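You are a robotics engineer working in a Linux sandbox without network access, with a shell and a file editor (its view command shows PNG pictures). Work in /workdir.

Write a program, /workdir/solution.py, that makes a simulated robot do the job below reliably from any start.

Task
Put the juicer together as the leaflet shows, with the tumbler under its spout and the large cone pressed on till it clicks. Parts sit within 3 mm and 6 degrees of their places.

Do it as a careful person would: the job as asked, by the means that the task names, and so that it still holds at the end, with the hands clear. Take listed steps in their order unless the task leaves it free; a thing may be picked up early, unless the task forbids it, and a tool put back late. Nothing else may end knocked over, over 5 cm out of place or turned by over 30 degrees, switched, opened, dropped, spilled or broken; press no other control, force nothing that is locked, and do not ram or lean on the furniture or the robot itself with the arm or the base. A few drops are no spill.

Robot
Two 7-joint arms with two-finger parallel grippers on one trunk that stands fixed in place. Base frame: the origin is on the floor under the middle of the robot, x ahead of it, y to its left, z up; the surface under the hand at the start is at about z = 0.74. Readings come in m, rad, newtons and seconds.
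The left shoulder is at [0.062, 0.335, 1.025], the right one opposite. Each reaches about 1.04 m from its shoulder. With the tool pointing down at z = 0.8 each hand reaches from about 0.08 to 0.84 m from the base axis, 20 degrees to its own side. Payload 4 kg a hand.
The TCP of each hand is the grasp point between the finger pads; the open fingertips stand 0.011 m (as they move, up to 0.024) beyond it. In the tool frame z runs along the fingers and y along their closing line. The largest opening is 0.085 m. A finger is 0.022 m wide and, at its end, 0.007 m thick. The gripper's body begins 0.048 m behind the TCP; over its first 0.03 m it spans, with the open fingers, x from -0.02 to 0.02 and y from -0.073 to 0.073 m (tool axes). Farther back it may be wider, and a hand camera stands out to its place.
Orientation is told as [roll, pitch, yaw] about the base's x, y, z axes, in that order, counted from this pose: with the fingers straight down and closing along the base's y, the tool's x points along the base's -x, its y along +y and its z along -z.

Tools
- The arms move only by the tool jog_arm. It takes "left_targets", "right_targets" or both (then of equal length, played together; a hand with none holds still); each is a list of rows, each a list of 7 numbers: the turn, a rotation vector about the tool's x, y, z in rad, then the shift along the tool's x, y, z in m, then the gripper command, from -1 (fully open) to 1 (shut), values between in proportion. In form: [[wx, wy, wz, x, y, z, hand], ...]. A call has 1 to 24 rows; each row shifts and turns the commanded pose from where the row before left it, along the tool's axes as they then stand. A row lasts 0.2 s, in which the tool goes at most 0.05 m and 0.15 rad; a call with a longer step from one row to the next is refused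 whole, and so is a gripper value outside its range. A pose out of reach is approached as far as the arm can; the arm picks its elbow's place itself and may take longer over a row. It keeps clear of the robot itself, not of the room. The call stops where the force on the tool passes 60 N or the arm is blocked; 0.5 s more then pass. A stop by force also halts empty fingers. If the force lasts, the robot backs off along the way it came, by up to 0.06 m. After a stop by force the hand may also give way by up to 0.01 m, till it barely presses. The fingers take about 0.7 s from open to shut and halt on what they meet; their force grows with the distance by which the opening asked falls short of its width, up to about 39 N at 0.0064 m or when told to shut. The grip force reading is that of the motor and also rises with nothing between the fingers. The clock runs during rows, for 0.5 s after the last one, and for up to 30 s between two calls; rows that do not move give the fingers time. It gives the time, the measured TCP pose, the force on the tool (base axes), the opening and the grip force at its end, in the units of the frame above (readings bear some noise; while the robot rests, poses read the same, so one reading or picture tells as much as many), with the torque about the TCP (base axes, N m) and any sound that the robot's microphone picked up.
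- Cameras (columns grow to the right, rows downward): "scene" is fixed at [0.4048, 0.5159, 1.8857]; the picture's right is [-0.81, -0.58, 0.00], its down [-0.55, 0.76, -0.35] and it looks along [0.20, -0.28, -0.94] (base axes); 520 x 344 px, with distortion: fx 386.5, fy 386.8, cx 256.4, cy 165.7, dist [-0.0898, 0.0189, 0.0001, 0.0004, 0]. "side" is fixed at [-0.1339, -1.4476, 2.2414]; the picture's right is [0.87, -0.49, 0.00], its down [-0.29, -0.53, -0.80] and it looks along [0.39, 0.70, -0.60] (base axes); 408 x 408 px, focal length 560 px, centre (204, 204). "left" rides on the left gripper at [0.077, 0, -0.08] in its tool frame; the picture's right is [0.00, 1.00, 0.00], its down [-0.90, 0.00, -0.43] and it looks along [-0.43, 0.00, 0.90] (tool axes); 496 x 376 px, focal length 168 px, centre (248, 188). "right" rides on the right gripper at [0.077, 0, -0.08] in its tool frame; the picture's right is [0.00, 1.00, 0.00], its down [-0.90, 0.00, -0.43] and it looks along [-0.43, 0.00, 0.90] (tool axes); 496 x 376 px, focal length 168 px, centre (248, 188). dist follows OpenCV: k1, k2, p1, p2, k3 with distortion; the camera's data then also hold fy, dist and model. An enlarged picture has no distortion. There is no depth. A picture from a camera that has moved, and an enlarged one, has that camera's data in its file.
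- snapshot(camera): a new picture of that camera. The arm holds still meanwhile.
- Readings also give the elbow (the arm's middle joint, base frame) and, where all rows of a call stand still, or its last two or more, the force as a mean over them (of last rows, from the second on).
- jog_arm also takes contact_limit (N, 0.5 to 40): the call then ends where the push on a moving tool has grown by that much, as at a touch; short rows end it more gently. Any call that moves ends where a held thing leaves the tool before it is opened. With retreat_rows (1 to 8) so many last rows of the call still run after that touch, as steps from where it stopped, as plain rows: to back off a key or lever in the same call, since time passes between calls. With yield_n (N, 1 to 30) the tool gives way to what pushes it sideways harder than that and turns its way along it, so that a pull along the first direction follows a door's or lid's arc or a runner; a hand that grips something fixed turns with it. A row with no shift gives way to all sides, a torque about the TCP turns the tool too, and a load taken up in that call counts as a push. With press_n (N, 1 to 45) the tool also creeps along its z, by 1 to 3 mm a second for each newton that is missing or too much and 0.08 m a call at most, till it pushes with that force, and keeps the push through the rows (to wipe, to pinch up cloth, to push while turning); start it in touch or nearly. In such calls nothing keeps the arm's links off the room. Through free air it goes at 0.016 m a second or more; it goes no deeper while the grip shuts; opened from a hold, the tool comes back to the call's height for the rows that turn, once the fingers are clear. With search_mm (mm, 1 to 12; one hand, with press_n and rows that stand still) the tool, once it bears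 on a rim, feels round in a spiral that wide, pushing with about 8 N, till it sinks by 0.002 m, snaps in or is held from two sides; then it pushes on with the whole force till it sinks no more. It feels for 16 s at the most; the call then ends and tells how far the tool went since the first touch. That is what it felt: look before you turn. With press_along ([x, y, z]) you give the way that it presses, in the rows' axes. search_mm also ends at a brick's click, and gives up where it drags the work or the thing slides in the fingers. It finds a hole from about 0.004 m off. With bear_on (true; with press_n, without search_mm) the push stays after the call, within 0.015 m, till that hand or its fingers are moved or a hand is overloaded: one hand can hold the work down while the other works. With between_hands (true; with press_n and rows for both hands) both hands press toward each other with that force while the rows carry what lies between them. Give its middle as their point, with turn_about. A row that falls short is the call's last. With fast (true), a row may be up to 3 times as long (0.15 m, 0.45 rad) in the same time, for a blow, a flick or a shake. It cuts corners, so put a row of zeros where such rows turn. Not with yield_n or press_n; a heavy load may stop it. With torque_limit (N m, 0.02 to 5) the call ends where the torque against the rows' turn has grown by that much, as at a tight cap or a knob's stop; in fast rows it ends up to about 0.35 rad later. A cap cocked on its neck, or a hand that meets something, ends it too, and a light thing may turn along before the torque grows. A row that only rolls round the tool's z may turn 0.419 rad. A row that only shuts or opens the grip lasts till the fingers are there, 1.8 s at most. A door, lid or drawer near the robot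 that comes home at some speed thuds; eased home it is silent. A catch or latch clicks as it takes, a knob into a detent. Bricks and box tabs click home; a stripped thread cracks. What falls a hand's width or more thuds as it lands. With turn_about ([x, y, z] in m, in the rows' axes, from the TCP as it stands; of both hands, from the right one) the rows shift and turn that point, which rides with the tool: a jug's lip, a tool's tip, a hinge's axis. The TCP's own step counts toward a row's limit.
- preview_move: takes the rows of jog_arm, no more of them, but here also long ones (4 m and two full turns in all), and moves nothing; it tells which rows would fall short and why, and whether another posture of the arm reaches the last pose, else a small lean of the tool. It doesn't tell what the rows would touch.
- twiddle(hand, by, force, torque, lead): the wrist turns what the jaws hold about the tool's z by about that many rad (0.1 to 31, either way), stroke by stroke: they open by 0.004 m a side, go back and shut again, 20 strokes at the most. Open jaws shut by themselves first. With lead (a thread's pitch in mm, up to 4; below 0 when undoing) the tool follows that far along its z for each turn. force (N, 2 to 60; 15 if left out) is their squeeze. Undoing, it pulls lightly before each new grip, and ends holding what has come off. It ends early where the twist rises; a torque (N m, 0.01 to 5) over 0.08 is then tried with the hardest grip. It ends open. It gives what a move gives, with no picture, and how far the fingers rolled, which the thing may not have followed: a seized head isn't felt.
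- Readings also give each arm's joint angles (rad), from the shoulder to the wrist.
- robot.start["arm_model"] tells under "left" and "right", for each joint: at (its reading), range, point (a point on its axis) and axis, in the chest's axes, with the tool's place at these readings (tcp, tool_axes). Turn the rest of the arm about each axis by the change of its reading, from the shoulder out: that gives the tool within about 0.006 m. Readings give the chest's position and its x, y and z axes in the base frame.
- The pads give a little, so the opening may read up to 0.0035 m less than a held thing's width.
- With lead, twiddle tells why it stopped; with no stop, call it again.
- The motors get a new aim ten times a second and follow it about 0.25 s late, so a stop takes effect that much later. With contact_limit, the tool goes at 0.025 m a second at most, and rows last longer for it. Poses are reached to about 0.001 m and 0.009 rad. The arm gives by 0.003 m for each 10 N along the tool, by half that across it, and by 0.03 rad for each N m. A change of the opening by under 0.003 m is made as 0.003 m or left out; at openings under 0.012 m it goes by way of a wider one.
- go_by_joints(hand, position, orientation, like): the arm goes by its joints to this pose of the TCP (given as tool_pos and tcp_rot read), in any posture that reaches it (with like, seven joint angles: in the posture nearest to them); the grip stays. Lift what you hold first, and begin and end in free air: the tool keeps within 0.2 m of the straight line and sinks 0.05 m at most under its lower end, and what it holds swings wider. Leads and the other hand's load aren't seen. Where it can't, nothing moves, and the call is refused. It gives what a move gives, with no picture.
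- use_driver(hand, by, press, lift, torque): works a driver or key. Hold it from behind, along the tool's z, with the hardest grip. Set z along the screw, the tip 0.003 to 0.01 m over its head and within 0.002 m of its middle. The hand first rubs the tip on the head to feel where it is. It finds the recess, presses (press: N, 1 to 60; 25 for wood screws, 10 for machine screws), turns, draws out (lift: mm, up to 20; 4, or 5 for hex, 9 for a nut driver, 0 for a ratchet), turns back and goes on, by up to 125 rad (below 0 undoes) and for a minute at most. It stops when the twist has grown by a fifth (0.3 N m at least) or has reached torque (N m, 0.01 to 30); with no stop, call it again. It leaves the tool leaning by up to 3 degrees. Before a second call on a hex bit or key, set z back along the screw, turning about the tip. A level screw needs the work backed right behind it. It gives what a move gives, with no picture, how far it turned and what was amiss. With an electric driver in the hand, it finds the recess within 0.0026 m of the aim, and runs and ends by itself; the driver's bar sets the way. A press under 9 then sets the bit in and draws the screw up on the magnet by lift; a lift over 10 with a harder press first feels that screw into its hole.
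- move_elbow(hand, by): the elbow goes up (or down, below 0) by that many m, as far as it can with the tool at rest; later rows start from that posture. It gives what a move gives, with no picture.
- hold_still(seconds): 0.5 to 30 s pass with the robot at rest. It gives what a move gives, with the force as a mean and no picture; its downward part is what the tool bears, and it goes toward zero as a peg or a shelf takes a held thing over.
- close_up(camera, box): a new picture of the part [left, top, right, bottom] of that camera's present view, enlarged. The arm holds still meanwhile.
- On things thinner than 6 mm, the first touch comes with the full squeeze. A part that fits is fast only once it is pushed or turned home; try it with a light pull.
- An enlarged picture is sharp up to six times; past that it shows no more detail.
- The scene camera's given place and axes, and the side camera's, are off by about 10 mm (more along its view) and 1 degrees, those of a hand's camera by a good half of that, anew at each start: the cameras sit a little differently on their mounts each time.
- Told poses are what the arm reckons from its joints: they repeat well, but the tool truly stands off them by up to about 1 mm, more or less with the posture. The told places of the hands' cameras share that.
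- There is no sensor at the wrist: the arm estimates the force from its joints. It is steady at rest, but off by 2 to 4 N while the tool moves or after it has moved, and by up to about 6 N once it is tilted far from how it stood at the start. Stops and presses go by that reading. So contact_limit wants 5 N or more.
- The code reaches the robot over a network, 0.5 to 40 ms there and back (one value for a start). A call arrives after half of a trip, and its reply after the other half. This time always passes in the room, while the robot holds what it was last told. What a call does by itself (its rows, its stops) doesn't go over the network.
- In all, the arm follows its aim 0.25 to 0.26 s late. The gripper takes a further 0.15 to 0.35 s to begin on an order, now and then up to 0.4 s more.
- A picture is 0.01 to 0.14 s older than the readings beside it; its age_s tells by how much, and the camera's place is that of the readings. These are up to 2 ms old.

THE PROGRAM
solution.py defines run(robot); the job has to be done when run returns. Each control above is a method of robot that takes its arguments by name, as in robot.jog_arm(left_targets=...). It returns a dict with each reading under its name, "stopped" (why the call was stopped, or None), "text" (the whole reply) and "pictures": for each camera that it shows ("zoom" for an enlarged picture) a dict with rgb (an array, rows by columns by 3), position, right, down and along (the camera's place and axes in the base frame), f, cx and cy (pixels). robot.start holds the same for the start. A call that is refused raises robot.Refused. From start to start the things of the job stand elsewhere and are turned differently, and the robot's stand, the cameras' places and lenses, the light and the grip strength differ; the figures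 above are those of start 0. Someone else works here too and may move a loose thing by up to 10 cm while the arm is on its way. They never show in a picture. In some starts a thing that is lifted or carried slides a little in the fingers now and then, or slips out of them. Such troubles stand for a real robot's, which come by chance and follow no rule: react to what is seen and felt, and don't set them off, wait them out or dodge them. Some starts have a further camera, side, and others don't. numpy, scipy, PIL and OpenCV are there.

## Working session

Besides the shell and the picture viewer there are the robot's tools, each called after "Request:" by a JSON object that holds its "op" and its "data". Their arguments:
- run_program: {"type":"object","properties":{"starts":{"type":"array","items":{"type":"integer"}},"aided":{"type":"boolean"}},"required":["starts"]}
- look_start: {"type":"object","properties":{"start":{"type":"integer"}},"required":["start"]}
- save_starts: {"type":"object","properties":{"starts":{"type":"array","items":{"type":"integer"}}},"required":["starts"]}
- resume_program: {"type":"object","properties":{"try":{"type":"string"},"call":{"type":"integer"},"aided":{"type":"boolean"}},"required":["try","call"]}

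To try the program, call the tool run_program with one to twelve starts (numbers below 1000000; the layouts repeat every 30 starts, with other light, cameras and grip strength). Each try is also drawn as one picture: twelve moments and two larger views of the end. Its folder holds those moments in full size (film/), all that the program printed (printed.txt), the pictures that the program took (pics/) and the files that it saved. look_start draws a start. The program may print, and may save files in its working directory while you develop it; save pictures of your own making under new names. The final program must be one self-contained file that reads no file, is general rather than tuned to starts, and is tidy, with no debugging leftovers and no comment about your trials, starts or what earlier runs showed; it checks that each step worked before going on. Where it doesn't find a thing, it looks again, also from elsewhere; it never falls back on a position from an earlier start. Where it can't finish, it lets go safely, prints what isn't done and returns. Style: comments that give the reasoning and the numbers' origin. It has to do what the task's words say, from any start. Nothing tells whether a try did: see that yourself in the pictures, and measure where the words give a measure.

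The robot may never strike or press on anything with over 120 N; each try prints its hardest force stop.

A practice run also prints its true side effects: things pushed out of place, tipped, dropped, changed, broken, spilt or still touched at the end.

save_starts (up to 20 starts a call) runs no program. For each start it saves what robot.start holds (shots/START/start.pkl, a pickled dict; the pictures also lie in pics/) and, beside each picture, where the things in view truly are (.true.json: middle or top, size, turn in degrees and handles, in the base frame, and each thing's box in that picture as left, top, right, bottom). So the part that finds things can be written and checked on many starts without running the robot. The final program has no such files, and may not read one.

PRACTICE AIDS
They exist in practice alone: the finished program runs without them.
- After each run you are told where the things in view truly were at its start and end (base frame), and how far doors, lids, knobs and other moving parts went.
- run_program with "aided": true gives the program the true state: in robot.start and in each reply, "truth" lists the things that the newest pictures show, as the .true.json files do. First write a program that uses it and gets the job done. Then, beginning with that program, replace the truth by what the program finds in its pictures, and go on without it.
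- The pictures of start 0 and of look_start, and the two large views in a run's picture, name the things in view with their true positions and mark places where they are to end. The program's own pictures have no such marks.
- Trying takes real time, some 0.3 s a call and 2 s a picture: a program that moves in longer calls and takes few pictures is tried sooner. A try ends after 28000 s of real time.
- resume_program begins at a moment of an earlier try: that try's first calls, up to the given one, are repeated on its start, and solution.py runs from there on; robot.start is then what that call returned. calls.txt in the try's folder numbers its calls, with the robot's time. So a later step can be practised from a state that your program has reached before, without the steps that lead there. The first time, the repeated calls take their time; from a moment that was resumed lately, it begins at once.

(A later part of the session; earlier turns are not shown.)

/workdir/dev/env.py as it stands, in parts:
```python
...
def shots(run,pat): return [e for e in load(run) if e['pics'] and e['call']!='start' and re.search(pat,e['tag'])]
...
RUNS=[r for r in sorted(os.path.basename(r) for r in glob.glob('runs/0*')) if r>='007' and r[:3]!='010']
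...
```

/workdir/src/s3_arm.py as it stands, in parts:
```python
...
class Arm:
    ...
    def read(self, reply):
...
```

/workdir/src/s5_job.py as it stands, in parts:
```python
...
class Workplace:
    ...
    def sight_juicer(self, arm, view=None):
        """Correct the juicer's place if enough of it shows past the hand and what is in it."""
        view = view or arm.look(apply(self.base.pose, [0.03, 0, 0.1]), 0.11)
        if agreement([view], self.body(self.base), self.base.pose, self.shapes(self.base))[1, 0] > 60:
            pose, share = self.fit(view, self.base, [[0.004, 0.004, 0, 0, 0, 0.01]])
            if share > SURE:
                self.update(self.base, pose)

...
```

```bash
cd /workdir && cat src/s4_plan.py src/s5_job.py
```

```text
# ---------------------------------------------------------------- choosing hand, grip and lean

LEANS = np.radians(np.arange(-45, 46, 5))
SLACK = 0.007       # by which the fingers open to let go
HOVER = 0.015       # of a part over what it goes on to, before it is lowered


def grasp_frame(part, yaw, lean, side):
    """The tool in the part's frame. The part's wall meets the tip's edge near its lower corner."""
    axes = tool_axes(yaw, lean)
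    along_tip = -np.clip(lean * 0.015, -0.006, 0.006)
    height = part.tips + (0.011 - abs(along_tip)) * abs(np.sin(lean))
    return frame(UP * height - axes @ [along_tip, side * part.offset, fingertip(part.width)], axes)


def backed(pose, distance):
    return pose @ frame((0, 0, -distance))


def standoff(part):
    """How far the hand stands back from its grip to be clear of the part."""
    return part.height - part.tips + 0.035


@dataclass
class Plan:
    cost: float
    side: str
    grasp: np.ndarray       # the tool in the part's frame
    goal: np.ndarray        # the part where it is set down


def room(part, grasp, pose, solids, opening):
    """Least clearance of the hand, at its grip on the part and on its way there along the fingers."""
    own = solids_of([Part("", part.solids[1:], pose=pose)])
    outline = hand_outline(opening)
    points = np.concatenate([apply(backed(pose @ grasp, back), outline) for back in (0, 0.02, 0.05)])
    wide = points[:len(outline)][outline[:, 2] < -0.04]
    return min(clearance(points, solids), clearance(points, own) + 0.008, wide[:, 2].min() - TABLE - 0.01)


def plan_move(part, start, goals, solids, entry, sides=tuple(SIDE), loose_turn=0.0):
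    """The easiest way to take the part from `start` to one of the `goals` in one grip, or None.

    With the fingers upright the arms reach neither the top of the juicer nor the far parts, so the hand may
    lean. `loose_turn` keeps room for a turn at the goal that is only known once the part is in the hand.
    """
    yaws = np.arange(part.faces or 24) * 2 * np.pi / (part.faces or 24)
    choices = [(yaw, lean, side) for yaw in yaws for lean in LEANS for side in ((-1, 1) if part.offset else (0,))]
    grasps = np.array([grasp_frame(part, *choice) for choice in choices])
    leans = np.array([lean for _, lean, _ in choices])
    goals = np.array(goals)
    costs = []
    for side in sides:
        taken, set_down = start @ grasps, goals[:, None] @ grasps
        cost = (leans / 0.5) ** 2 + 0.3 * np.maximum(0, -leans) + strain(side, taken) + strain(side, raised(taken, 0.03))
        cost = cost + strain(side, set_down)
        for turn in {-loose_turn, loose_turn}:
            cost = cost + strain(side, raised((goals @ spin(turn))[:, None] @ grasps, entry + HOVER)) / (1 + (turn != 0))
        costs.append(cost + 0.1 * np.abs(posture(side, taken)[2] - posture(side, set_down)[2]))
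    costs = np.array(costs)
    best, room_at_start = None, {}
    for index in np.argsort(costs, axis=None):
        i, j, k = np.unravel_index(index, costs.shape)
        if costs[i, j, k] >= (best.cost if best else np.inf):
            break
        if k not in room_at_start:
            room_at_start[k] = room(part, grasps[k], start, solids, part.opening)
        if room_at_start[k] < 0.002:
            continue
        rooms = np.array([room_at_start[k], room(part, grasps[k], goals[j], solids, part.width + SLACK)])
        cost = costs[i, j, k] + 2 * (np.maximum(0, 1 - rooms / 0.014) ** 2).sum()
        if rooms.min() > 0.002 and (best is None or cost < best.cost):
            best = Plan(cost, sides[i], grasps[k], goals[j])
    return best


def seats(part, base):
    """All poses in which the part sits on the juicer."""
    count = part.fits or 24
    return [base.pose @ upright(part.seat[0], 0, part.seat[1], 2 * np.pi * i / count) for i in range(count)]


def easiest(arm, poses, solids, margin=0.015):
    """Of the given tool poses, the clear one that strains the arm least; None if there is none."""
    poses, outline = np.array(poses), arm.outline()
    costs = strain(arm.side, poses) + 0.05 * np.abs(posture(arm.side, poses)[2]) + 0.002 * np.arange(len(poses))
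    for i in np.argsort(costs):
        if np.isfinite(costs[i]) and rise_to_clear(apply(poses[i], outline), solids, margin) <= 0:
            return poses[i]
    return None


def viewpoints(target, direction, distance):
    """Tool poses whose camera looks at the target along the direction, rolled every way about it."""
    direction = np.asarray(direction, float) / np.linalg.norm(direction)
    axes = rot(np.cross(-UP, direction) / max(np.hypot(*direction[:2]), 1e-9) * np.arccos(-direction[2])) @ DOWNWARD
    return [frame(target - distance * direction, axes) @ spin(roll) @ inv(CAMERA) for roll in np.arange(24) * np.pi / 12]



# ---------------------------------------------------------------- knowing where things are

SURE = 0.4          # support from which a fit is believed; a wrong place stays under 0.3
BY_SIZE = ("base", "cover", "bowl", "strainer", "tumbler", "large cone", "small cone", "stand", "block")


class Workplace:
    """The parts as last seen, and the arms that look at them."""

    def __init__(self, robot):
        self.arms = {side: Arm(robot, side) for side in SIDE}
        self.parts = make_parts()
        self.base, self.stand = self.parts["base"], self.parts["stand"]
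        self.seen_by = None     # the arm whose camera measured the juicer last

    def group(self, part):
        """The parts that move as one with this one."""
        return [other for other in self.parts.values() if other is part or (other.placed and part is self.base)]

    def body(self, part):
        return [(SHAPES[other.name], inv(part.pose) @ other.pose) for other in self.group(part)]

    def others(self, part):
        return [other for other in self.parts.values() if other.pose is not None and other not in self.group(part)]

    def shapes(self, part):
        return [(SHAPES[other.name], other.pose) for other in self.others(part)]

    def solids(self, without=None):
        return solids_of(part for part in self.parts.values() if part is not without)

    def update(self, part, pose):
        for other in self.group(part):
            if other is not part:
                other.pose = pose @ inv(part.pose) @ other.pose
        part.pose = pose

    def on_juicer(self, part):
        return part is not self.base and part.pose[2, 3] > TABLE + 0.008 and apart(part.pose, self.base.pose) < 0.22

    def park(self, arm):
        """Out to the arm's own side, in a posture with the elbow up and every joint mid-range."""
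        place, yaw = [0.48, 0.5 * SIDE[arm.side], 1.08], float(wrap(np.pi + 0.37 * SIDE[arm.side]))
        if apart(arm.pose, frame(place)) > 0.01:
            arm.travel(frame(place, tool_axes(yaw, 0)), self.solids(), 0.03)
            if arm.joints[1] < 0.1 or abs(arm.joints[2]) > 0.9:
                arm.read(arm.robot.go_by_joints(hand=arm.side, position=place, orientation=[0, 0, yaw],
                                                like=[-0.37, 0.4, 0, 1.3, 0, 1.45, 0]))
                arm.aim = arm.pose

    def go(self, arm, goal, margin=0.025):
        for other in self.arms.values():
            # The wrist flips over where a way passes through its straight position.
            if other is not arm or (not arm.load and posture(arm.side, np.array(arm.sweep(goal)))[1].min() < 0.5):
                self.park(other)
        arm.travel(goal, self.solids(arm.load), margin)

    def survey_poses(self, arm, x=0.56):
        """A row of poses from the arm's side to the middle, high over the tallest thing, looking down."""
        side = SIDE[arm.side]
        return [frame((x, y * side + 0.03, 1.08), tool_axes(-side * np.pi / 2, 0.2)) for y in (0.45, 0.25, 0.05)]

    def calibrate(self, arm):
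        """Find how the camera sits on its mount from where it sees the open fingers, against several backgrounds."""
        views = []
        for pose in self.survey_poses(arm):
            self.go(arm, pose)
            views.append(View(arm.picture([110, 170, 386, 376]), np.eye(4), CAMERA))
        error, share = locate(views, [(FINGERS, np.eye(4))], np.eye(4), [0.02] * 3 + [0.03] * 3, (), frame((0, 0, -0.02)), 0.03)
        if share < SURE:
            raise Trouble(f"the {arm.side} camera does not show its fingers")
        arm.mount = inv(error) @ CAMERA

    def survey(self, arm, x=0.56):
        views = []
        for pose in self.survey_poses(arm, x)[::-1]:
            self.go(arm, pose)
            views.append(arm.look())
        return views

    def take_stock(self):
        """A first, rough place for every part. The big ones come first, since they hide the small."""
        views = []
        for arm in self.arms.values():
            self.calibrate(arm)
            views += self.survey(arm)
        for name in BY_SIZE:
            self.pick_out(self.parts[name], views, WORKTOP, [0.32, 0.56])

    def pick_out(self, part, views, centre, spans, refuted=()):
        """Set the part's pose to the likeliest in an area of the table, or to None."""
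        taken = solids_of(self.others(part)) * [1, 1, 0, 1, 1]

        def allowed(pose):
            return (gaps(pose[None, :3, 3], taken)[0].min(initial=1) > 0.6 * part.radius
                    and all(apart(pose, wrong) > 0.015 for wrong in refuted))

        rests = [spin(k * np.pi / 6) for k in range(6 if part.faces else 1)]
        pose, score = scan(views, part.name, rests, centre, spans, self.shapes(part), allowed)
        self.update(part, pose if score > 0.2 else None)

    def viewpoints(self, target, distance, arms):
        """Arms and tool poses that show the target: from straight above first, then from ever lower."""
        for slant in (0, 0.25, 0.5, 0.75):
            for heading in np.radians([0, 50, -50] if slant else [0]):
                direction = rot(UP * heading) @ [np.sin(slant), 0, -np.cos(slant)]
                for arm in arms:
                    pose = easiest(arm, viewpoints(target, direction, distance), self.solids(), 0.03)
                    if pose is not None and strain(arm.side, pose) < 0.7:
                        yield arm, pose
                        break

    def fit(self, view, part, stages, pivot=None):
        """Fit the part with ever more freedom. A freer fit is taken only if it is clearly better."""
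        best, best_share = None, -1
        for spans in stages:
            pose, share = locate([view], self.body(part), part.pose, spans, self.shapes(part), pivot, max(part.radius, 0.04))
            if share > best_share + 0.08:
                best, best_share = pose, share
            if best_share > 0.85:
                break
        return best, best_share

    def measure(self, arm, part, reach=0.01, turn=0.0):
        """Correct the part's pose by an enlarged picture from where the arm is. False if it does not show there."""
        view = arm.look(part.middle, part.extent + reach)
        if self.on_juicer(part):
            self.sight_juicer(arm, view if part.extent > 0.06 else None)
        stages = [[reach, reach, 0, 0, 0, turn]]
        if self.on_juicer(part):
            stages.append([reach, reach, 0.015, 0.15, 0.15, turn])
        pose, share = self.fit(view, part, stages)
        if part.name == "bowl" and turn:
            share = min(share, support([view], [(Shape(**SPOUT), np.eye(4))], pose, [(SHAPES["bowl"], pose)])[0])
        if share > SURE:
            self.update(part, pose)
        return share > SURE

    def sight_juicer(self, arm, view=None):
        """Correct the juicer's place if enough of it shows past the hand and what is in it."""
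        view = view or arm.look(apply(self.base.pose, [0.03, 0, 0.1]), 0.11)
        if agreement([view], self.body(self.base), self.base.pose, self.shapes(self.base))[1, 0] > 60:
            pose, share = self.fit(view, self.base, [[0.004, 0.004, 0, 0, 0, 0.01]])
            if share > SURE:
                self.update(self.base, pose)

    def confirm(self, part, arms):
        """Look closely at the part's supposed place, from a second side if it does not show from the first."""
        turn = 0.15 if part is self.base else np.pi / part.repeats if part.repeats else 0.0
        distance = 0.13 + part.height / 2 + part.extent / 2
        for _, (arm, pose) in zip(range(2), self.viewpoints(part.middle, distance, arms)):
            self.go(arm, pose)
            if self.measure(arm, part, 0.012, turn):
                self.seen_by = arm if part is self.base or self.on_juicer(part) else self.seen_by
                return True
        return False

    def look_round(self, centre, arms):
        """Wide views of the table round a point."""
        views = []
        for shift in ([0, 0, 0], [-0.08, 0.1, 0], [-0.08, -0.1, 0]):
            for _, (arm, pose) in zip(range(1), self.viewpoints(centre + shift, 0.33, arms)):
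                self.go(arm, pose)
                views.append(arm.look())
        return views

    def examine(self, part, arms=None):
        """Make sure of the part's pose. If it is gone, search near by, then the whole table from new places."""
        if part.name == "shaft" and (part.pose is None or apart(part.pose, self.stand.pose) < 0.01):
            self.examine(self.stand)
            part.pose = raised(self.stand.pose, 0.004)
        refuted = []
        for attempt in range(4):
            if part.pose is not None:
                nearest = sorted(self.arms.values(), key=lambda arm: apart(arm.pose, part.pose))
                if self.confirm(part, arms or nearest):
                    return
                refuted.append(part.pose)
            if part.pose is not None and attempt == 0:
                centre = np.array([*part.pose[:2, 3], TABLE])
                self.pick_out(part, self.look_round(centre, nearest), centre, [0.16, 0.16])
            else:
                views = [view for arm in self.arms.values() for view in self.survey(arm, 0.44 + 0.06 * attempt)]
                self.pick_out(part, views, WORKTOP, [0.32, 0.56], refuted[1:])
        raise Trouble(f"the {part.name} is not to be found")
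```

```bash
cd /workdir && cat src/s6_job.py; cat build.sh; ls dev; cat dev/hooks.py dev/spy.py dev/trace.py dev/truth.py dev/env.py
```

```text
# ---------------------------------------------------------------- the job

STEPS = ("block", "tumbler", "shaft", "bowl", "strainer", "small cone", "large cone", "cover")
HOME = 0.004        # height left over its seat at which a part counts as down

# Turns to try, in degrees, when a keyed part does not go down. The small cone's socket is hidden under it.
TURNS = {"block": (0, 3, -3), "shaft": (0, 8, -8), "bowl": (0, 2.5, -2.5, 5, -5), "small cone": (0, 12, 24, -12, -24)}


class Job(Workplace):

    def misfit(self, part):
        """How far the part is from its seat, as a share of the 3 mm and 6 degrees allowed."""
        local = inv(self.base.pose) @ part.pose
        turn = abs(wrap(yaw_of(local), 2 * np.pi / part.fits)) if part.name in ("block", "bowl") else 0.0
        return max(np.hypot(local[0, 3] - part.seat[0], local[1, 3]) / 0.003, abs(local[2, 3] - part.seat[1]) / 0.006,
                   max(turn, tilt_of(local)) / np.radians(6))

    def free_spots(self, part):
        """Bare places on the table that both hands reach, the nearest first."""
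        spots = np.array([0.54, 0.05, TABLE]) + grid([0.12, 0.36, 0], 0.04)
        room = gaps(spots, self.solids(part) * [1, 1, 0, 1, 1])[0].min(1) - part.extent
        cost = np.linalg.norm(spots - part.pose[:3, 3], axis=1) - 3 * np.minimum(room, 0.06)
        return [spots[i] for i in np.argsort(cost) if room[i] > 0.02]

    def plan_to_seat(self, part, start):
        loose_turn = np.radians(max(TURNS.get(part.name, [0])))
        return plan_move(part, start, seats(part, self.base), self.solids(part), part.entry, loose_turn=loose_turn)

    def plan_relay(self, part):
        """A move to a place on the table from which the part can be taken to its seat."""
        for spot in self.free_spots(part):
            goals = [upright(*spot, k * np.pi / 6) for k in range(12)]
            goals = [goal for goal in goals if (plan := self.plan_to_seat(part, goal)) and plan.cost < 3]
            plan = goals and plan_move(part, part.pose, goals, self.solids(part), 0.0)
            if plan:
                return plan
        raise Trouble("there is no room to take it")

    def check_hold(self, arm):
        """See how the part lies in the fingers now. Between the pads it can only slide in their plane."""
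        part = arm.load
        part.pose = before = arm.pose @ arm.hold
        pivot = frame(apply(arm.pose, [0, 0, fingertip(part.width) - 0.008]), rot(UP * yaw_of(arm.pose @ frame(axes=DOWNWARD))))
        stages = [[0.003, 0.001, 0, 0, 0, 0], [0.012, 0.001, 0.025, 0.04, 0.25, 0.06 * (part.fits == 1)]]
        pose, share = self.fit(arm.look(part.middle, part.extent + 0.01), part, stages, pivot)
        if share > SURE:
            part.pose, arm.hold = pose, inv(arm.pose) @ pose
        return apart(before, part.pose) < 0.002 and angle_between(before, part.pose) < 0.03

    def take(self, arm, part, grasp):
        self.go(arm, backed(part.pose @ grasp, standoff(part)), 0.012)
        arm.grip(part.opening)
        # Someone may have moved the part while the hand was on its way.
        if not self.measure(arm, part, 0.006):
            raise Trouble("it is no longer where it was")
        goal = part.pose @ grasp
        arm.line(backed(goal, 0.02))
        arm.settle(arm.aim)
        if arm.line(goal, 0.004, contact_limit=10) and apart(arm.pose, goal) > 0.003:
            raise Trouble("the fingers met something")
        if not self.measure(arm, part, 0.003):
            raise Trouble("it is not between the fingers")
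        arm.grip(0.0)
        if abs(arm.gap - part.width) > 0.004:
            raise Trouble(f"the fingers closed to {arm.gap * 1000:.0f} mm on it")
        arm.load, arm.hold = part, inv(arm.pose) @ part.pose
        arm.hold[1, 3] = inv(grasp)[1, 3]      # closing centres the part between the pads
        arm.line(raised(arm.aim, SKIM if part.pose[2, 3] < TABLE + 0.002 else part.entry + HOVER), 0.006)
        self.check_hold(arm)

    def lower(self, arm, goal):
        """Down till the part touches. Returns the height that is left."""
        arm.line(raised(goal, -0.012) @ inv(arm.hold), 0.003, contact_limit=8)
        return (arm.pose @ arm.hold)[2, 3] - goal[2, 3]

    def work_in(self, arm, goal):
        """Lower the part into its seat. If it stops short, try other turns, then feel round for the way in."""
        height = arm.load.entry + HOVER
        for search in (0, 4):
            for turn in np.radians(TURNS.get(arm.load.name, [0])):
                aim = goal @ spin(turn)
                arm.line(raised(aim, height) @ inv(arm.hold), 0.006)
                arm.settle(arm.aim)
                height = self.lower(arm, aim)
                if height > HOME and search:
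                    arm.follow([arm.aim] * 3, press_n=10, search_mm=search, press_along=(-arm.pose[2, :3]).tolist())
                    height = (arm.pose @ arm.hold)[2, 3] - goal[2, 3]
                if height < -0.008:
                    raise Trouble("its seat is not under it")
                if height < HOME:
                    return
                height += 0.004
        raise Trouble("it does not go down")

    def release(self, arm):
        part, arm.load = arm.load, None
        part.pose = arm.pose @ arm.hold
        arm.grip(part.width + SLACK)
        arm.line(raised(arm.aim, 0.012), 0.006)
        arm.line(backed(arm.aim, standoff(part)), 0.015)
        arm.grip(MAX_OPENING)

    def seat(self, arm, seat):
        """Bring the held part to a pose in the base's frame and let go."""
        part = arm.load
        self.go(arm, raised(self.base.pose @ seat, part.entry + HOVER) @ inv(arm.hold), HOVER)
        for _ in range(3):
            if self.check_hold(arm):
                break
            arm.line(raised(self.base.pose @ seat, part.entry + HOVER) @ inv(arm.hold), 0.006)
        self.sight_juicer(arm)
        self.work_in(arm, self.base.pose @ seat)
        self.release(arm)
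        part.pose = self.base.pose @ upright(part.seat[0], 0, part.seat[1], yaw_of(inv(self.base.pose) @ part.pose))

    def set_down(self, arm, goal):
        """Stand the held part on the table."""
        part = arm.load
        self.go(arm, raised(goal, HOVER) @ inv(arm.hold), HOVER)
        self.check_hold(arm)
        arm.line(raised(goal, SKIM) @ inv(arm.hold), 0.006)
        self.lower(arm, goal)
        self.release(arm)
        part.pose = goal

    def back_off(self, arm, part, origin):
        """After a mishap: put the part back if it is still held, and get the empty hand clear."""
        arm.aim = arm.pose
        if arm.load:
            arm.line(raised(arm.aim, max(0.0, self.base.pose[2, 3] + part.seat[1] + part.entry + HOVER - (arm.pose @ arm.hold)[2, 3])
                            * (apart(arm.pose, self.base.pose) < 0.25)), 0.006)
            self.set_down(arm, origin)
        elif arm.opening < MAX_OPENING:
            arm.grip(max(arm.opening, part.width + SLACK))
            arm.line(backed(arm.aim, standoff(part)), 0.015)
            arm.grip(MAX_OPENING)

    def install(self, part):
        """Look at the part and move it, until it is seen in its seat."""
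        for attempt in range(8):
            self.examine(part)
            if self.misfit(part) < (0.7 if attempt < 4 else 1.0):
                part.placed = True
                return
            plan = self.plan_to_seat(part, part.pose)
            seat = plan and inv(self.base.pose) @ plan.goal
            plan = plan or self.plan_relay(part)
            arm, origin = self.arms[plan.side], part.pose
            try:
                if seat is not None and self.seen_by is not arm:
                    self.examine(self.base, [arm])
                self.take(arm, part, plan.grasp)
                if seat is None:
                    self.set_down(arm, plan.goal)
                else:
                    self.seat(arm, seat)
            except Trouble as trouble:
                print(f"{part.name}: {trouble}; trying again")
                self.back_off(arm, part, origin)
        raise Trouble(f"the {part.name} does not stay in its seat")

    def click(self, cone):
        """Press on the cone's tip with shut fingers, harder step by step, till it snaps home."""
        tip = apply(cone.pose, [0, 0, cone.height])
        choices = []
        for lean in np.radians(np.arange(0, 31, 5)):
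            for yaw in np.arange(24) * np.pi / 12:
                axes = tool_axes(yaw, lean)
                pose = frame(tip - axes @ [-min(lean * 0.015, 0.006), 0, fingertip(0)], axes)
                choices += [(strain(side, raised(pose, 0.02)) + (lean / 0.3) ** 2, side, pose) for side in SIDE]
        _, side, pose = min(choices, key=lambda choice: choice[0])
        arm = self.arms[side]
        self.go(arm, raised(pose, 0.04), 0.012)
        arm.grip(0.0)
        arm.line(raised(pose, 0.012))
        arm.settle(arm.aim)
        arm.sounds, unloaded = [], arm.force[2]
        arm.line(raised(pose, -0.008), 0.002, contact_limit=8)
        for depth in pose[2, 3] - arm.pose[2, 3] + np.arange(1, 13) * 0.002:
            if "snap" in " ".join(arm.sounds) or arm.force[2] - unloaded > 50:
                break
            arm.line(raised(pose, -depth))
        arm.aim = arm.pose
        arm.line(raised(pose, 0.04), 0.01)
        arm.grip(MAX_OPENING)
        if "snap" not in " ".join(arm.sounds):
            raise Trouble("the large cone did not click")
        cone.pose = raised(cone.pose, -0.002)

    def run(self):
        self.take_stock()
        self.examine(self.base)
        for name in STEPS:
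            self.install(self.parts[name])
            if name == "large cone":
                self.click(self.parts[name])


def run(robot):
    job = Job(robot)
    try:
        job.run()
    except (Trouble, robot.Refused) as trouble:
        print(f"Stopped: {trouble}. Not in place:", ", ".join(name for name in STEPS if not job.parts[name].placed))
    for arm in job.arms.values():
        job.park(arm)
#!/bin/bash
cd /workdir
cat src/s[1-9]_*.py > solution.py
[ "$1" = dev ] && cat dev/truth.py dev/spy.py dev/hooks.py dev/trace.py >> solution.py
python -m py_compile solution.py && wc -l solution.py
K.pkl
best.pkl
bund.py
c1.py
c2.py
c3.py
cal.py
calls.py
env.py
fix.pkl
fix2.pkl
g0.py
g1.py
g2.py
hooks.py
lg.py
mounts.pkl
o1.py
o2.py
o3.py
o4.py
ot.py
ov.py
pr.sh
pts.pkl
spy.py
sub.py
sum.py
t0.py
t1.py
t10.py
t11.py
t12.py
t2.py
t3.py
t4.py
t5.py
t6.py
t7.py
t8.py
t9.py
tplan.py
tr.sh
trace.py
truth.py
tune.py
vis0.py
x1.py
x2.py
x3.py
x4.py
x_lib.py
y1.py
y2.py
y3.py
_HOOKS='''
_wrap(Workplace,'calibrate'); _wrap(Workplace,'survey',lambda s,a,*x:a.side); _wrap(Workplace,'look_round',lambda s,*a:'')
_wrap(Workplace,'pick_out',None,lambda r,s,p,*a,**k:f'{p.name} {_err(p)}')
_wrap(Workplace,'fit',None,lambda r,s,v,p,*a:f'{TAG[0].split("/")[-1].split(":")[0]} {p.name} {r[1]:.2f} {_err(p,r[0])} moved {(r[0][:3,3]-p.pose[:3,3])*1e3}')
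_wrap(Workplace,'measure'); _wrap(Workplace,'sight_juicer'); _wrap(Workplace,'confirm',None,None); _wrap(Job,'check_hold')
_wrap(Workplace,'examine',lambda s,p,*a:p.name)
_wrap(Job,'install',lambda s,p:'======== '+p.name)
_wrap(Job,'misfit',None,lambda r,s,p:f'{r:.2f} '+(_rel(p.name) if r<9 else ''))
_wrap(Job,'plan_relay',None,lambda r,*a:_plan(r))
_wrap(Job,'take',lambda s,a,p,g:f'{a.side} lean {np.degrees(np.arcsin(g[2,0])):.0f}',lambda r,s,a,p,g:f'gap {a.gap*1e3:.1f}')
_wrap(Job,'seat',lambda s,a,*x:''); _wrap(Job,'set_down',lambda s,a,*x:''); _wrap(Job,'back_off',lambda s,a,*x:'')
_wrap(Job,'work_in',lambda s,a,*x:_rel(a.load.name),lambda r,s,a,g:f'{((a.pose@a.hold)[:3,3]-g[:3,3])*1e3}')
_wrap(Job,'lower',None,lambda r,s,a,g:f'{r*1e3:.1f} F {a.force}')
_wrap(Job,'click',lambda *a:'',lambda *a:'ok')
'''
import pickle, traceback
LOG=[]; TAG=['']
class Spy:
    def __init__(s,r): s.r=r; s.start=r.start; s.Refused=r.Refused; s.n=0; s.keep('start',{},r.start)
    def keep(s,name,kw,rep):
        e={k:v for k,v in rep.items() if k not in('pictures','arm_model')}
        e['pics']={c:{**{k:v for k,v in p.items() if k!='rgb'},'png':cv2.imencode('.png',p['rgb'])[1]} for c,p in (rep.get('pictures') or {}).items()}
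        e.update(call=name,kw=kw,tag=TAG[0],n=s.n); LOG.append(e); s.n+=1
    def __getattr__(s,name):
        f=getattr(s.r,name)
        def g(**kw):
            rep=f(**kw); s.keep(name,kw,rep); return rep
        return g
def dump(): pickle.dump(LOG,open('log.pkl','wb'))


# ---- development tracer
import time as _time, functools as _ft
_TR=open('trace.txt','w'); _DEPTH=[0]; _JOB=[None]; _TRUE={}; _NOW=[0.0]
np.set_printoptions(precision=1,floatmode="fixed",suppress=True,linewidth=190)
def _say(*a): print(f'{len(LOG)-1:4} {_NOW[0]:6.1f}','  '*_DEPTH[0],*a,file=_TR,flush=True)
_keep=Spy.keep
def _keep2(s,name,kw,rep):
    _keep(s,name,kw,rep); _NOW[0]=rep.get('t',_NOW[0])
    if rep.get('pictures'):
        _TRUE.clear(); _TRUE.update({NAMES.get(t['name']):t for t in rep.get('truth') or []})
        if _JOB[0]: LOG[-1]['belief']={n:p.pose for n,p in _JOB[0].parts.items()}; LOG[-1]['mounts']={s:a.mount for s,a in _JOB[0].arms.items()}
    if rep.get('heard'): _say('HEARD',rep['heard'])
    st=rep.get('stopped')
    if st and 'as much as was asked' not in st: _say('STOP',st[:110])
Spy.keep=_keep2
def _err(part,pose=None):
    pose=part.pose if pose is None else pose
    if pose is None: return 'None'
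    t=_TRUE.get(part.name); s=f'tilt {np.degrees(tilt_of(pose)):.1f}'
    if not t: return s+f' at {pose[:3,3]*1e3}'
    T=true_poses([t])[part.name]; off={'base':.036,'bowl':.016}.get(part.name,0)
    d=(apply(pose,[off,0,part.height/2])-t['centre'])*1e3
    per={'base':360,'bowl':360,'block':180,'shaft':60,'small cone':60}.get(part.name)
    return s+f"/{t['tilt']} err {d}"+(f" yaw {wrap(np.degrees(yaw_of(pose)-yaw_of(T)),per):.1f}" if per else '')
def _rel(name):
    if name not in _TRUE or 'base' not in _TRUE: return ''
    T=true_poses([_TRUE[name],_TRUE['base']]); q=inv(T['base'])@T[name]
    return f"TRUE rel {q[:3,3]*1e3} yaw {np.degrees(yaw_of(q)):.0f} tilt {_TRUE[name]['tilt']}"
def _wrap(cls,name,before=None,after=None):
    f=getattr(cls,name)
    @_ft.wraps(f)
    def g(s,*a,**k):
        if isinstance(s,Workplace): _JOB[0]=s
        old=TAG[0]; p=next((x for x in a if isinstance(x,Part)),None) or next((x.load for x in a if isinstance(x,Arm) and x.load),None)
        TAG[0]=old+'/'+name+(':'+p.name if p else '')
        if before: _say(name,before(s,*a,**k)); _DEPTH[0]+=1
        try: r=f(s,*a,**k)
        except Trouble as x:
            if not getattr(x,'told',0): _say('TROUBLE in',name,x); x.told=1
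            raise
        finally: TAG[0]=old; _DEPTH[0]-=bool(before)
        if after: _say(name,after(r,s,*a,**k))
        return r
    setattr(cls,name,g)
def _plan(pl): return pl and f'{pl.side} cost {pl.cost:.1f} lean {np.degrees(np.arcsin(pl.grasp[2,0])):.0f} goal {pl.goal[:3,3]*1e3}'
exec(_HOOKS)
_run=run
def run(robot):
    robot=Spy(robot); t=_time.time()
    try: _run(robot)
    except Exception: traceback.print_exc(); _say(traceback.format_exc())
    _say('END real',round(_time.time()-t),'cpu',round(_time.process_time()))
    dump()
NAMES={'juicer base':'base','shaft stand':'stand','drip block':'block','amber tumbler':'tumbler','drive shaft':'shaft','juice bowl':'bowl','pulp strainer':'strainer','small cone':'small cone','large cone':'large cone','dust cover':'cover'}
def true_poses(things):
    out={}
    for t in things:
        n=NAMES.get(t['name'])
        if n is None or 'centre' not in t: continue
        y=np.radians(t['yaw']); off={'base':.036,'bowl':.016}.get(n,0)
        yaw=y-np.pi/2
        out[n]=upright(t['centre'][0]-off*np.cos(yaw),t['centre'][1]-off*np.sin(yaw),t['foot_top_z'][0],yaw)
    return out
import sys,time,glob,re,os; sys.path[:0]=['dev','.']
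for _f in ('s1_geom','s2_shapes','s2_view','s3_arm','s4_plan'): exec(compile(open(f'src/{_f}.py').read(),_f,'exec'))
exec(open('dev/truth.py').read())
from lg import load,pic,pickle,montage
np.set_printoptions(precision=1,floatmode="fixed",suppress=True,linewidth=190)
def toolpose(st,s):
    r,pt,y=st[s+'_tcp_rot']; return frame(st[s+'_tool_pos'],rot(UP*y)@rot([0,pt,0])@rot([r,0,0])@DOWNWARD)
MOUNTS=pickle.load(open('dev/mounts.pkl','rb')) if os.path.exists('dev/mounts.pkl') else {}
def mkview(run,e,mask=True,mount=None):
    s=e['kw']['camera']; p=pic(e)
    v=View(p,toolpose(e['state'],s),MOUNTS.get((run,s),CAMERA) if mount is None else mount,e['state'][s+'_finger_gap'] if mask else None)
    v.rgb=p['rgb']; v.e=e; v.run=run; v.side=s; return v
def shots(run,pat): return [e for e in load(run) if e['pics'] and e['call']!='start' and re.search(pat,e['tag'])]
def one(n): return [(SHAPES[n],np.eye(4))]
def draw(v,items,k=2,others=(),gamma=1,mask=True,crop=None):
    im=cv2.resize((255*(v.rgb/255.)**gamma).astype(np.uint8),None,fx=k,fy=k,interpolation=cv2.INTER_CUBIC)
    if mask:
        for c in cv2.findContours(cv2.resize(v.free,None,fx=k,fy=k).round().astype(np.uint8),cv2.RETR_LIST,cv2.CHAIN_APPROX_NONE)[0]: cv2.drawContours(im,[c],0,(0,128,255),1)
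    U=[]
    for body,pose in items:
        for u in v.project(v.edges(body,pose,others,400)[0]):
            U.append(u*k)
            if np.all(np.abs(u)<5000): cv2.circle(im,(int(round((u[0]+.5)*k-.5)),int(round((u[1]+.5)*k-.5))),2,(0,255,0),-1)
    if crop:
        c=(np.min(U,0)+np.max(U,0))/2; h=max(np.ptp(U,axis=0))/2*1.2
        im=cv2.warpAffine(im,np.array([[crop/2/h,0,crop/2-c[0]*crop/2/h],[0,crop/2/h,crop/2-c[1]*crop/2/h]]),(crop,crop),flags=cv2.INTER_AREA)
    return im
def dpose(a,b):
    q=inv(a)@b; return np.r_[q[:3,3]*1e3,np.degrees(rotvec(q[:3,:3]))]
RUNS=[r for r in sorted(os.path.basename(r) for r in glob.glob('runs/0*')) if r>='007' and r[:3]!='010']
def truths(e):
    T=true_poses(e.get('truth') or []); tilt={NAMES.get(t['name']):t.get('tilt',0) for t in e.get('truth') or []}
    return T,tilt
def oth(T,n): return [(SHAPES[m],p) for m,p in T.items() if m!=n]
def bview(run,e):
    return mkview(run,e,mount=e['mounts'][e['kw']['camera']])
BEST=pickle.load(open('dev/best.pkl','rb')) if os.path.exists('dev/best.pkl') else {}
def tview(run,e): return mkview(run,e,mount=BEST.get((run,e['kw']['camera']),e.get('mounts',{}).get(e['kw']['camera'])))
```

```bash
cd /workdir && cat dev/tune.py dev/t12.py dev/lg.py dev/bund.py dev/ot.py dev/sum.py dev/sub.py; ls runs runs/015*; df -h . | tail -1
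```

```text
exec(open('dev/env.py').read())
def data(m):
    V=[]
    for run in RUNS:
        if run[:3] in('009',): continue
        k='shaft' if m=='stand' else m
        pat=f'^(pre|shape) {k}$' if m!='base' else '^(shape base|base before (block|tumbler|shaft))'
        for e in shots(run,pat):
            T,tl=truths(e)
            if m in T and tl[m]<1 and not(run[:3]=='011' and m not in('base','bowl')):
                v=mkview(run,e); v.T=T; v.P=T[m].copy(); v.P[2,3]=.744 if m=='shaft' else TABLE; v.P0=v.P; V.append(v)
    return V
def tune(m,prof,fixed=(),its=4,reach=2.5,**kw):
    prof=np.array(prof,float); V=data(m); p0=prof.copy()
    for it in range(its):
        S=Shape(prof,**kw); body=[(S,np.eye(4))]; n=len(prof); rows=[];rhs=[];ws=[]; sc=[];dd=[]
        for v in V:
            O=oth(v.T,m); v.P=refine([v],body,v.P0,v.P0,np.array([.0006,.0006,.0002,.02*(m=='shaft'),.02*(m=='shaft'),.02]),np.zeros(6),O,.002)
            sc.append(support([v],body,v.P,O)[0]); dd.append(dpose(v.P0,v.P))
            pts,nr=v.edges(body,v.P,O); px=max(2,round(reach*1e-3*(1-.6*it/its)/v.pixel(v.P[:3,3])))
            f,tr=v.match(pts,nr,px); miss=((v.project(pts)-f)*nr).sum(1)
            q=apply(inv(v.P),pts)*1e3; rho=np.hypot(q[:,0],q[:,1]); rad=np.c_[q[:,:2]/rho[:,None],0*rho]
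            if 'sides' in kw:
                N=apply(spin(kw.get('turn',0)+np.pi/kw['sides']),ring(1,0,kw['sides'])); rho=(q@N.T).max(1); rad=N[(q@N.T).argmax(1)]
            rad=rad@v.P[:3,:3].T
            jr=((v.project(pts+1e-3*rad)-v.project(pts))*nr).sum(1); jz=((v.project(pts+1e-3*UP)-v.project(pts))*nr).sum(1)
            d=np.diff(prof[:,:2],axis=0); rel=np.c_[rho,q[:,2]][:,None]-prof[:-1,:2]; sh=np.clip((rel*d).sum(2)/(d*d).sum(1),0,1)
            dist=np.linalg.norm(rel-sh[...,None]*d,axis=2); k=dist.argmin(1); i=np.arange(len(k)); s=sh[i,k]
            J=np.zeros((len(k),n,2)); J[i,k]=np.c_[jr,jz]*(1-s)[:,None]; J[i,k+1]=np.c_[jr,jz]*s[:,None]
            mmpx=v.pixel(v.P[:3,3])*1e3
            rows.append(J.reshape(len(k),-1)*mmpx); rhs.append(miss*mmpx); ws.append(tr*(dist[i,k]<.3)/(1+(miss/(.5*px))**2))
        J=np.concatenate(rows); r=np.concatenate(rhs); w=np.concatenate(ws)
        lam=np.full((n,2),8.); lam[prof[:,0]==0,0]=1e9; lam[p0[:,1]==0,1]=1e9
        for i,j in fixed: lam[i,j]=1e9
        H=J.T@(J*w[:,None]); dx=-np.linalg.solve(H+np.diag(lam.ravel()),J.T@(w*r)).reshape(n,2)
        prof[:,:2]+=dx; prof[-1,1]=prof[-2,1] if prof[-1,0]==0 else prof[-1,1]
    dd=np.array(dd); print(m,len(V),'support',np.percentile(sc,[0,10,50]),'rms',np.sqrt((w*r*r).sum()/w.sum()).round(2),'pose sd',dd.std(0)[[0,1,2,5]])
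    print('  ',[(round(float(a),1),round(float(b),1),int(c)) for a,b,c in prof]); print('   weight',np.diag(H).reshape(n,2)[:,0].round())
if __name__=='__main__':
    tune('small cone',[(0,0,0),(21,0,0),(21,12,0),(17.5,27,0),(10.5,42,0),(3.5,48,0),(0,48,0)])
    tune('large cone',[(0,0,0),(29,0,0),(29,12,0),(25,29,0),(16,46,0),(3.5,62,0),(0,62,0)])
    tune('cover',[(0,0,0),(68,0,0),(68,44,0),(60,55,0),(10.8,58,0),(10.8,74,0),(12,77,0),(11,80,0),(0,80,0)],reach=4,its=6)
    tune('strainer',[(8.8,0,0),(55,0,0),(60,22,0),(69,22,0),(69,24,1),(63.5,24,0),(63.5,40,1),(60.7,40,1),(53.5,2,1),(8.8,2,1),(8.8,0,0)])
    tune('bowl',[(13.1,0,0),(58,0,0),(59,14,0),(68,48,1),(64.7,48,1),(55,6,1),(16.5,6,0),(16.5,22,1),(13.1,22,1),(13.1,0,0)])
    tune('tumbler',[(0,0,0),(23,0,0),(27,67,0),(26,68,1),(23.8,68,1),(20,5,1),(0,5,0)],reach=1.2)
    tune('stand',[(0,0,0),(26,0,0),(26,18,1),(7.6,18,1),(7.6,4,0),(0,4,0)])
    tune('base',[(0,12,0),(72,12,0),(65,105,1),(65,116,1),(60,116,1),(60,105,1),(12,105,0),(12,120,1),(0,120,0)])
exec(open('dev/env.py').read())
def told(e):
    p=list(e['pics'].values())[0]; U,_,Vt=np.linalg.svd(np.array([p['right'],p['down'],p['along']]).T); return frame(p['position'],U@Vt)
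def grounded(v,pose0,pose,pt):
    q=apply(pose,pt); eye=v.camera[:3,3]; z=apply(pose0,pt)[2]; q=eye+(q-eye)*(z-eye[2])/(q[2]-eye[2])
    return upright(*q,yaw_of(pose))@frame(-np.array(pt))
R={}
for run in [r for r in RUNS if r[:3] in('014','015') and (r,'left') in BEST]:
    L=load(run); E=shots(run,'(sight_juicer[:a-z ]*|measure:base)$')
    off={s:np.median([inv(toolpose(e['state'],s))@told(e) for e in shots(run,'.') if e['kw']['camera']==s],0) for s in SIDE}
    for e in E:
        if run.endswith('6') and e['n']>148: break
        v=bview(run,e); T,tl=truths(e); B=e['belief']
        if 'base' not in T: continue
        part=(re.findall('install:([a-z ]+)',e['tag'])+['block'])[0]
        kind=part+(' hover' if '/seat:' in e['tag'] else ' top' if e['tag'].endswith('base') else ' after')
        order=['block','tumbler','shaft','bowl','strainer','small cone','large cone','cover']; G=['base']+order[:order.index(part)]
        body=[(SHAPES[m],inv(B['base'])@B[m]) for m in G]; O=[(SHAPES[m],p) for m,p in T.items() if m not in G]
        if agreement([v],body,T['base'],O)[1,0]<60: continue
        pt=[.11,0,.016] if part in('block','tumbler') else [0,0,.12 if part in('shaft','bowl') else .15]
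        piv=T['base']@frame(pt); out=[]
        for mode in range(4):
            if mode==1: v.camera=told(e)@inv(off[v.side])@e['mounts'][v.side]
            sp=[.004,.004,0,0,0,.01] if mode<2 else [.004,.004,.001,0,0,.01] if mode==2 else [.004,.004,.001,.005,.005,.01]
            Q,sc=locate([v],body,T['base'],sp,O,piv,.08)
            Q=grounded(v,T['base'],Q,pt); out+=[*((apply(Q,pt)-apply(T['base'],pt))[:2]*1e3)]
        R.setdefault((run,v.side),[]).append((kind,e['n'],out))
K={}
for k,l in R.items():
    m=np.median([o for _,_,o in l],0)
    for kind,n,o in l: K.setdefault(kind,[]).append(np.linalg.norm((np.array(o)-m).reshape(-1,2),axis=1))
    if k==('015_start3','left'):
        for x in l: print(x[0],x[1],np.array(x[2]))
np.set_printoptions(precision=2)
for k,a in sorted(K.items()): a=np.array(a); print(f'{k:18}',len(a),np.sqrt((a**2).mean(0)),a.max(0))
import pickle,sys,cv2,numpy as np
sys.path[:0]=['.']
from tools_mont import montage
def load(run):
    L=pickle.load(open(f'runs/{run}/log.pkl','rb')); last=L[0]
    for e in L:
        if 'left_tool_pos' in e: last=e
        e['state']=last
    return L
def img(p): return cv2.imdecode(p['png'],1)
def pic(e):
    p=dict(list(e['pics'].values())[0]); p['rgb']=img(p); return p
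if __name__=='__main__':
    run,pat,cols,sc=sys.argv[1:5]
    import re
    E=[e for r in run.split(',') for e in load(r) if e['pics'] and e['call']!='start' and re.search(pat,e['tag'])]
    montage([pic(e)['rgb'] for e in E],'v/a.png',int(cols),float(sc),[f"{e['n']} {e['tag']}" for e in E]); print(len(E))
exec(open('dev/env.py').read())
np.set_printoptions(precision=2)
def bundle(run,verbose=True):
    E=[e for e in shots(run,'(measure:[a-z ]+|sight_juicer)$') if 'mounts' in e]
    items=[]; objs={}
    for e in E:
        T,tl=truths(e); v=bview(run,e); n=e['tag'].split(':')[-1] if not e['tag'].endswith('juicer') else 'base'
        for m in {n}|({'bowl','strainer','tumbler'} if n=='base' else set()):
            if m in T and tl[m]==0 and m not in('cover','shaft') and apart(T[m],T.get(n,T[m]))<.2:
                key=(m,tuple(np.round(T[m][:3,3],4))); objs.setdefault(key,T[m]); items.append((v,key,oth(T,m)))
    K=list(objs); x=np.zeros(13+4*len(K)); sig=np.r_[[.005]*3,[.02]*3,[.005]*3,[.02]*3,.002,[.0005,.0005,.0002,.008]*len(K)]
    def place(x,v,key):
        i=6*(v.side=='right'); M=frame(x[i:i+3],rot(x[i+3:i+6])); j=13+4*K.index(key)
        return v.camera@inv(M)@inv(v.camera)@shifted(objs[key]@spin(x[j+3]),x[j:j+3]+UP*x[12])
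    for reach in (.003,.002,.001,.0007):
        H=np.diag(1/sig**2); g=x/sig**2; rs=[]
        for v,key,O in items:
            P=place(x,v,key); pts,nr=v.edges(one(key[0]),P,O,150)
            if len(pts)<5: continue
            mm=v.pixel(P[:3,3]); px=max(2,round(reach/mm)); f,tr=v.match(pts,nr,px); loc=apply(inv(P),pts)
            res=lambda x:((v.project(apply(place(x,v,key),loc))-f)*nr).sum(1)*mm
            r=res(x); i=6*(v.side=='right'); j=13+4*K.index(key); idx=[*range(i,i+6),12,*range(j,j+4)]
            J=np.column_stack([(res(x+1e-5*np.eye(len(x))[k])-r)/1e-5 for k in idx]); w=tr/(1+(r/mm/(.4*px))**2)/.003**2
            H[np.ix_(idx,idx)]+=J.T@(J*w[:,None]); g[idx]+=J.T@(w*r)
        x=x-np.linalg.solve(H,g)
    M={s:E[-1]['mounts'][s]@frame(x[i:i+3],rot(x[i+3:i+6])) for s,i in(('left',0),('right',6))}
    print(run,'L',x[:3]*1e3,np.degrees(x[3:6]),'R',x[6:9]*1e3,np.degrees(x[9:12]),'table',round(x[12]*1e3,2))
    return M
if __name__=='__main__':
    B=pickle.load(open('dev/best.pkl','rb')) if os.path.exists('dev/best.pkl') else {}
    for run in RUNS:
        if re.search(sys.argv[1],run) and len(load(run))>150:
            for s,m in bundle(run).items(): B[run,s]=m
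    pickle.dump(B,open('dev/best.pkl','wb'))
# overlay truth: ot.py part run:n run:n ...
exec(open('dev/env.py').read())
n=sys.argv[1]; ims=[]; lab=[]
for a in sys.argv[2:]:
    run,k=a.split(':'); e=load(run)[int(k)]; v=tview(run,e); T=truths(e)[0]
    im=cv2.resize((255*(v.rgb/255.)**.55).astype(np.uint8),None,fx=2,fy=2,interpolation=cv2.INTER_CUBIC)
    for u in v.project(v.edges(one(n),T[n],oth(T,n),250)[0]):
        if np.all(np.abs(u)<5000): cv2.circle(im,(int(round(u[0]*2+.5)),int(round(u[1]*2+.5))),1,(0,255,0),-1)
    ims.append(im); lab.append(a)
montage(ims,'v/a.png',2,.8,lab)
# one-line-per-event summary of a batch: sum.py 015
import sys,glob,re
for r in sorted(glob.glob(f'/workdir/runs/{sys.argv[1]}*'),key=lambda r:int(r.split('start')[1].split('_')[0])):
    L=open(r+'/trace.txt').read().splitlines(); print('##',r.split('/')[-1],L[-1].strip()[:60]); part=''; out=[]
    for l in L:
        n=l[:4].strip(); t=' '.join(l[12:].split())
        if t.startswith('install'): part=t.split('= ')[1]
        m=re.match(r'fit (\w+) (.*?) (-?[\d.]+) tilt ([\d.]+)/?(\d+)? (err \[(.*?)\])?',t)
        if m:
            e=[float(x) for x in m[7].split()] if m[7] else [0]
            if float(m[3])<.45 or max(map(abs,e))>2.5 or (m[5] and abs(float(m[4])-float(m[5]))>3): out.append(f'{n} {t.split(" moved")[0][4:]}')
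        elif re.match(r'TROUBLE|STOP|HEARD thud|plan_relay|look_round|Traceback|set_down|stand_up',t) or (t.startswith('survey') and part): out.append(f'{n} [{part}] {t[:100]}')
        elif t.startswith('lower') and abs(float(t.split()[1]))>3 and part!='small cone': out.append(f'{n} [{part}] {t}')
        elif t.startswith('misfit') and .65<float(t.split()[1])<9: out.append(f'{n} [{part}] {t}')
        elif t.startswith('pick_out'):
            m=re.search(r'err \[(.*?)\]',t)
            if part or 'None' in t or (m and max(abs(float(x)) for x in m[1].split())>6): out.append(f'{n} {t}')
    k=int(sys.argv[2]) if len(sys.argv)>2 else 14
    print('\n'.join('   '+o for o in out[:k])+(f'\n   ... {len(out)-k} more' if len(out)>k else ''))
def sub(f,a,b,n=1):
    f='/workdir/'+f
    s=open(f).read(); assert a in s,(f,a); open(f,'w').write(s.replace(a,b,n))
runs:
002_start0
003_start0
004_start3
005_start3
006_start1
006_start3
006_start5
007_start2
007_start4
007_start5
008_start0
008_start10
008_start3
008_start6
008_start8
008_start9
009_start0
009_start1
009_start11
009_start12
009_start13
009_start14
009_start17
009_start2
009_start4
009_start5
009_start7
009_start9
010_start2
010_start9
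011_start2
011_start9
012_start4
012_start9
013_start2
014_start2
014_start4
015_start0
015_start1
015_start3
015_start5
015_start6
015_start9

runs/015_start0:
calls.txt
film
film.png
log.pkl
pics
printed.txt
solution.py
trace.txt

runs/015_start1:
calls.txt
film
film.png
log.pkl
pics
printed.txt
solution.py
trace.txt

runs/015_start3:
calls.txt
film
film.png
log.pkl
pics
printed.txt
solution.py
trace.txt

runs/015_start5:
calls.txt
film
film.png
log.pkl
pics
printed.txt
solution.py
trace.txt

runs/015_start6:
calls.txt
film
film.png
log.pkl
pics
printed.txt
solution.py
trace.txt

runs/015_start9:
calls.txt
film
film.png
log.pkl
pics
printed.txt
solution.py
trace.txt
/dev/vda        252G  2.1G   80G   3% /
```

```bash
cd /workdir && cat > dev/t13.py <<'E'
exec(open('dev/env.py').read())
for run in RUNS:
    if run[:3] in('014','015'):
        print(run,[(e['n'],e['tag'].split('/')[-2][:14]) for e in shots(run,'(sight_juicer[:a-z ]*|measure:base)$')][:9])
E
python dev/t13.py; cat tools_mont.py
```

```text
014_start2 [(32, 'confirm:base'), (38, 'confirm:base'), (53, 'seat:block'), (65, 'measure:block'), (85, 'seat:tumbler'), (97, 'measure:tumble'), (106, 'confirm:base'), (122, 'seat:shaft'), (134, 'measure:shaft')]
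014_start4 [(30, 'confirm:base'), (48, 'seat:block'), (57, 'measure:block'), (76, 'seat:tumbler'), (88, 'measure:tumble'), (110, 'seat:shaft'), (122, 'measure:shaft'), (129, 'confirm:base'), (145, 'seat:bowl')]
015_start0 [(30, 'confirm:base'), (50, 'seat:block'), (85, 'seat:block'), (118, 'seat:block')]
015_start1 [(30, 'confirm:base'), (35, 'confirm:base'), (51, 'seat:block'), (64, 'measure:block'), (70, 'confirm:base'), (85, 'seat:tumbler'), (97, 'measure:tumble'), (101, 'measure:tumble'), (108, 'measure:tumble')]
015_start3 [(31, 'confirm:base'), (37, 'confirm:base'), (52, 'seat:block'), (65, 'measure:block'), (70, 'confirm:base'), (75, 'measure:block'), (82, 'measure:block'), (88, 'seat:block'), (100, 'measure:block')]
015_start5 [(31, 'confirm:base'), (51, 'seat:block'), (61, 'measure:block'), (78, 'seat:tumbler'), (90, 'measure:tumble'), (106, 'seat:shaft'), (133, 'measure:shaft'), (150, 'seat:bowl'), (176, 'seat:strainer')]
015_start6 [(31, 'confirm:base'), (36, 'confirm:base'), (51, 'seat:block'), (64, 'measure:block'), (83, 'seat:tumbler'), (95, 'measure:tumble'), (103, 'confirm:base'), (118, 'seat:shaft'), (130, 'measure:shaft')]
015_start9 []
import sys, numpy as np
from PIL import Image, ImageDraw
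def montage(files, out, cols=3, scale=1.0, labels=None):
    ims=[Image.open(f).convert('RGB') if isinstance(f,str) else Image.fromarray(f) for f in files]
    ims=[i.resize((int(i.width*scale),int(i.height*scale)),Image.LANCZOS) if scale!=1 else i for i in ims]
    w=max(i.width for i in ims); h=max(i.height for i in ims)
    rows=(len(ims)+cols-1)//cols
    M=Image.new('RGB',(w*cols,h*rows))
    d=ImageDraw.Draw(M)
    for k,i in enumerate(ims):
        M.paste(i,((k%cols)*w,(k//cols)*h))
        lab = labels[k] if labels else (files[k].split('/')[-1] if isinstance(files[k],str) else str(k))
        d.text(((k%cols)*w+3,(k//cols)*h+3),str(lab),fill=(255,255,0))
    M.save(out)
if __name__=='__main__':
    montage(sys.argv[4:],sys.argv[1],int(sys.argv[2]),float(sys.argv[3]))
```

```bash
cd /workdir && python dev/ot.py base 015_start3:31 015_start3:52 015_start3:65 014_start2:32 014_start2:65 015_start6:64
```

```text
(no output)
```

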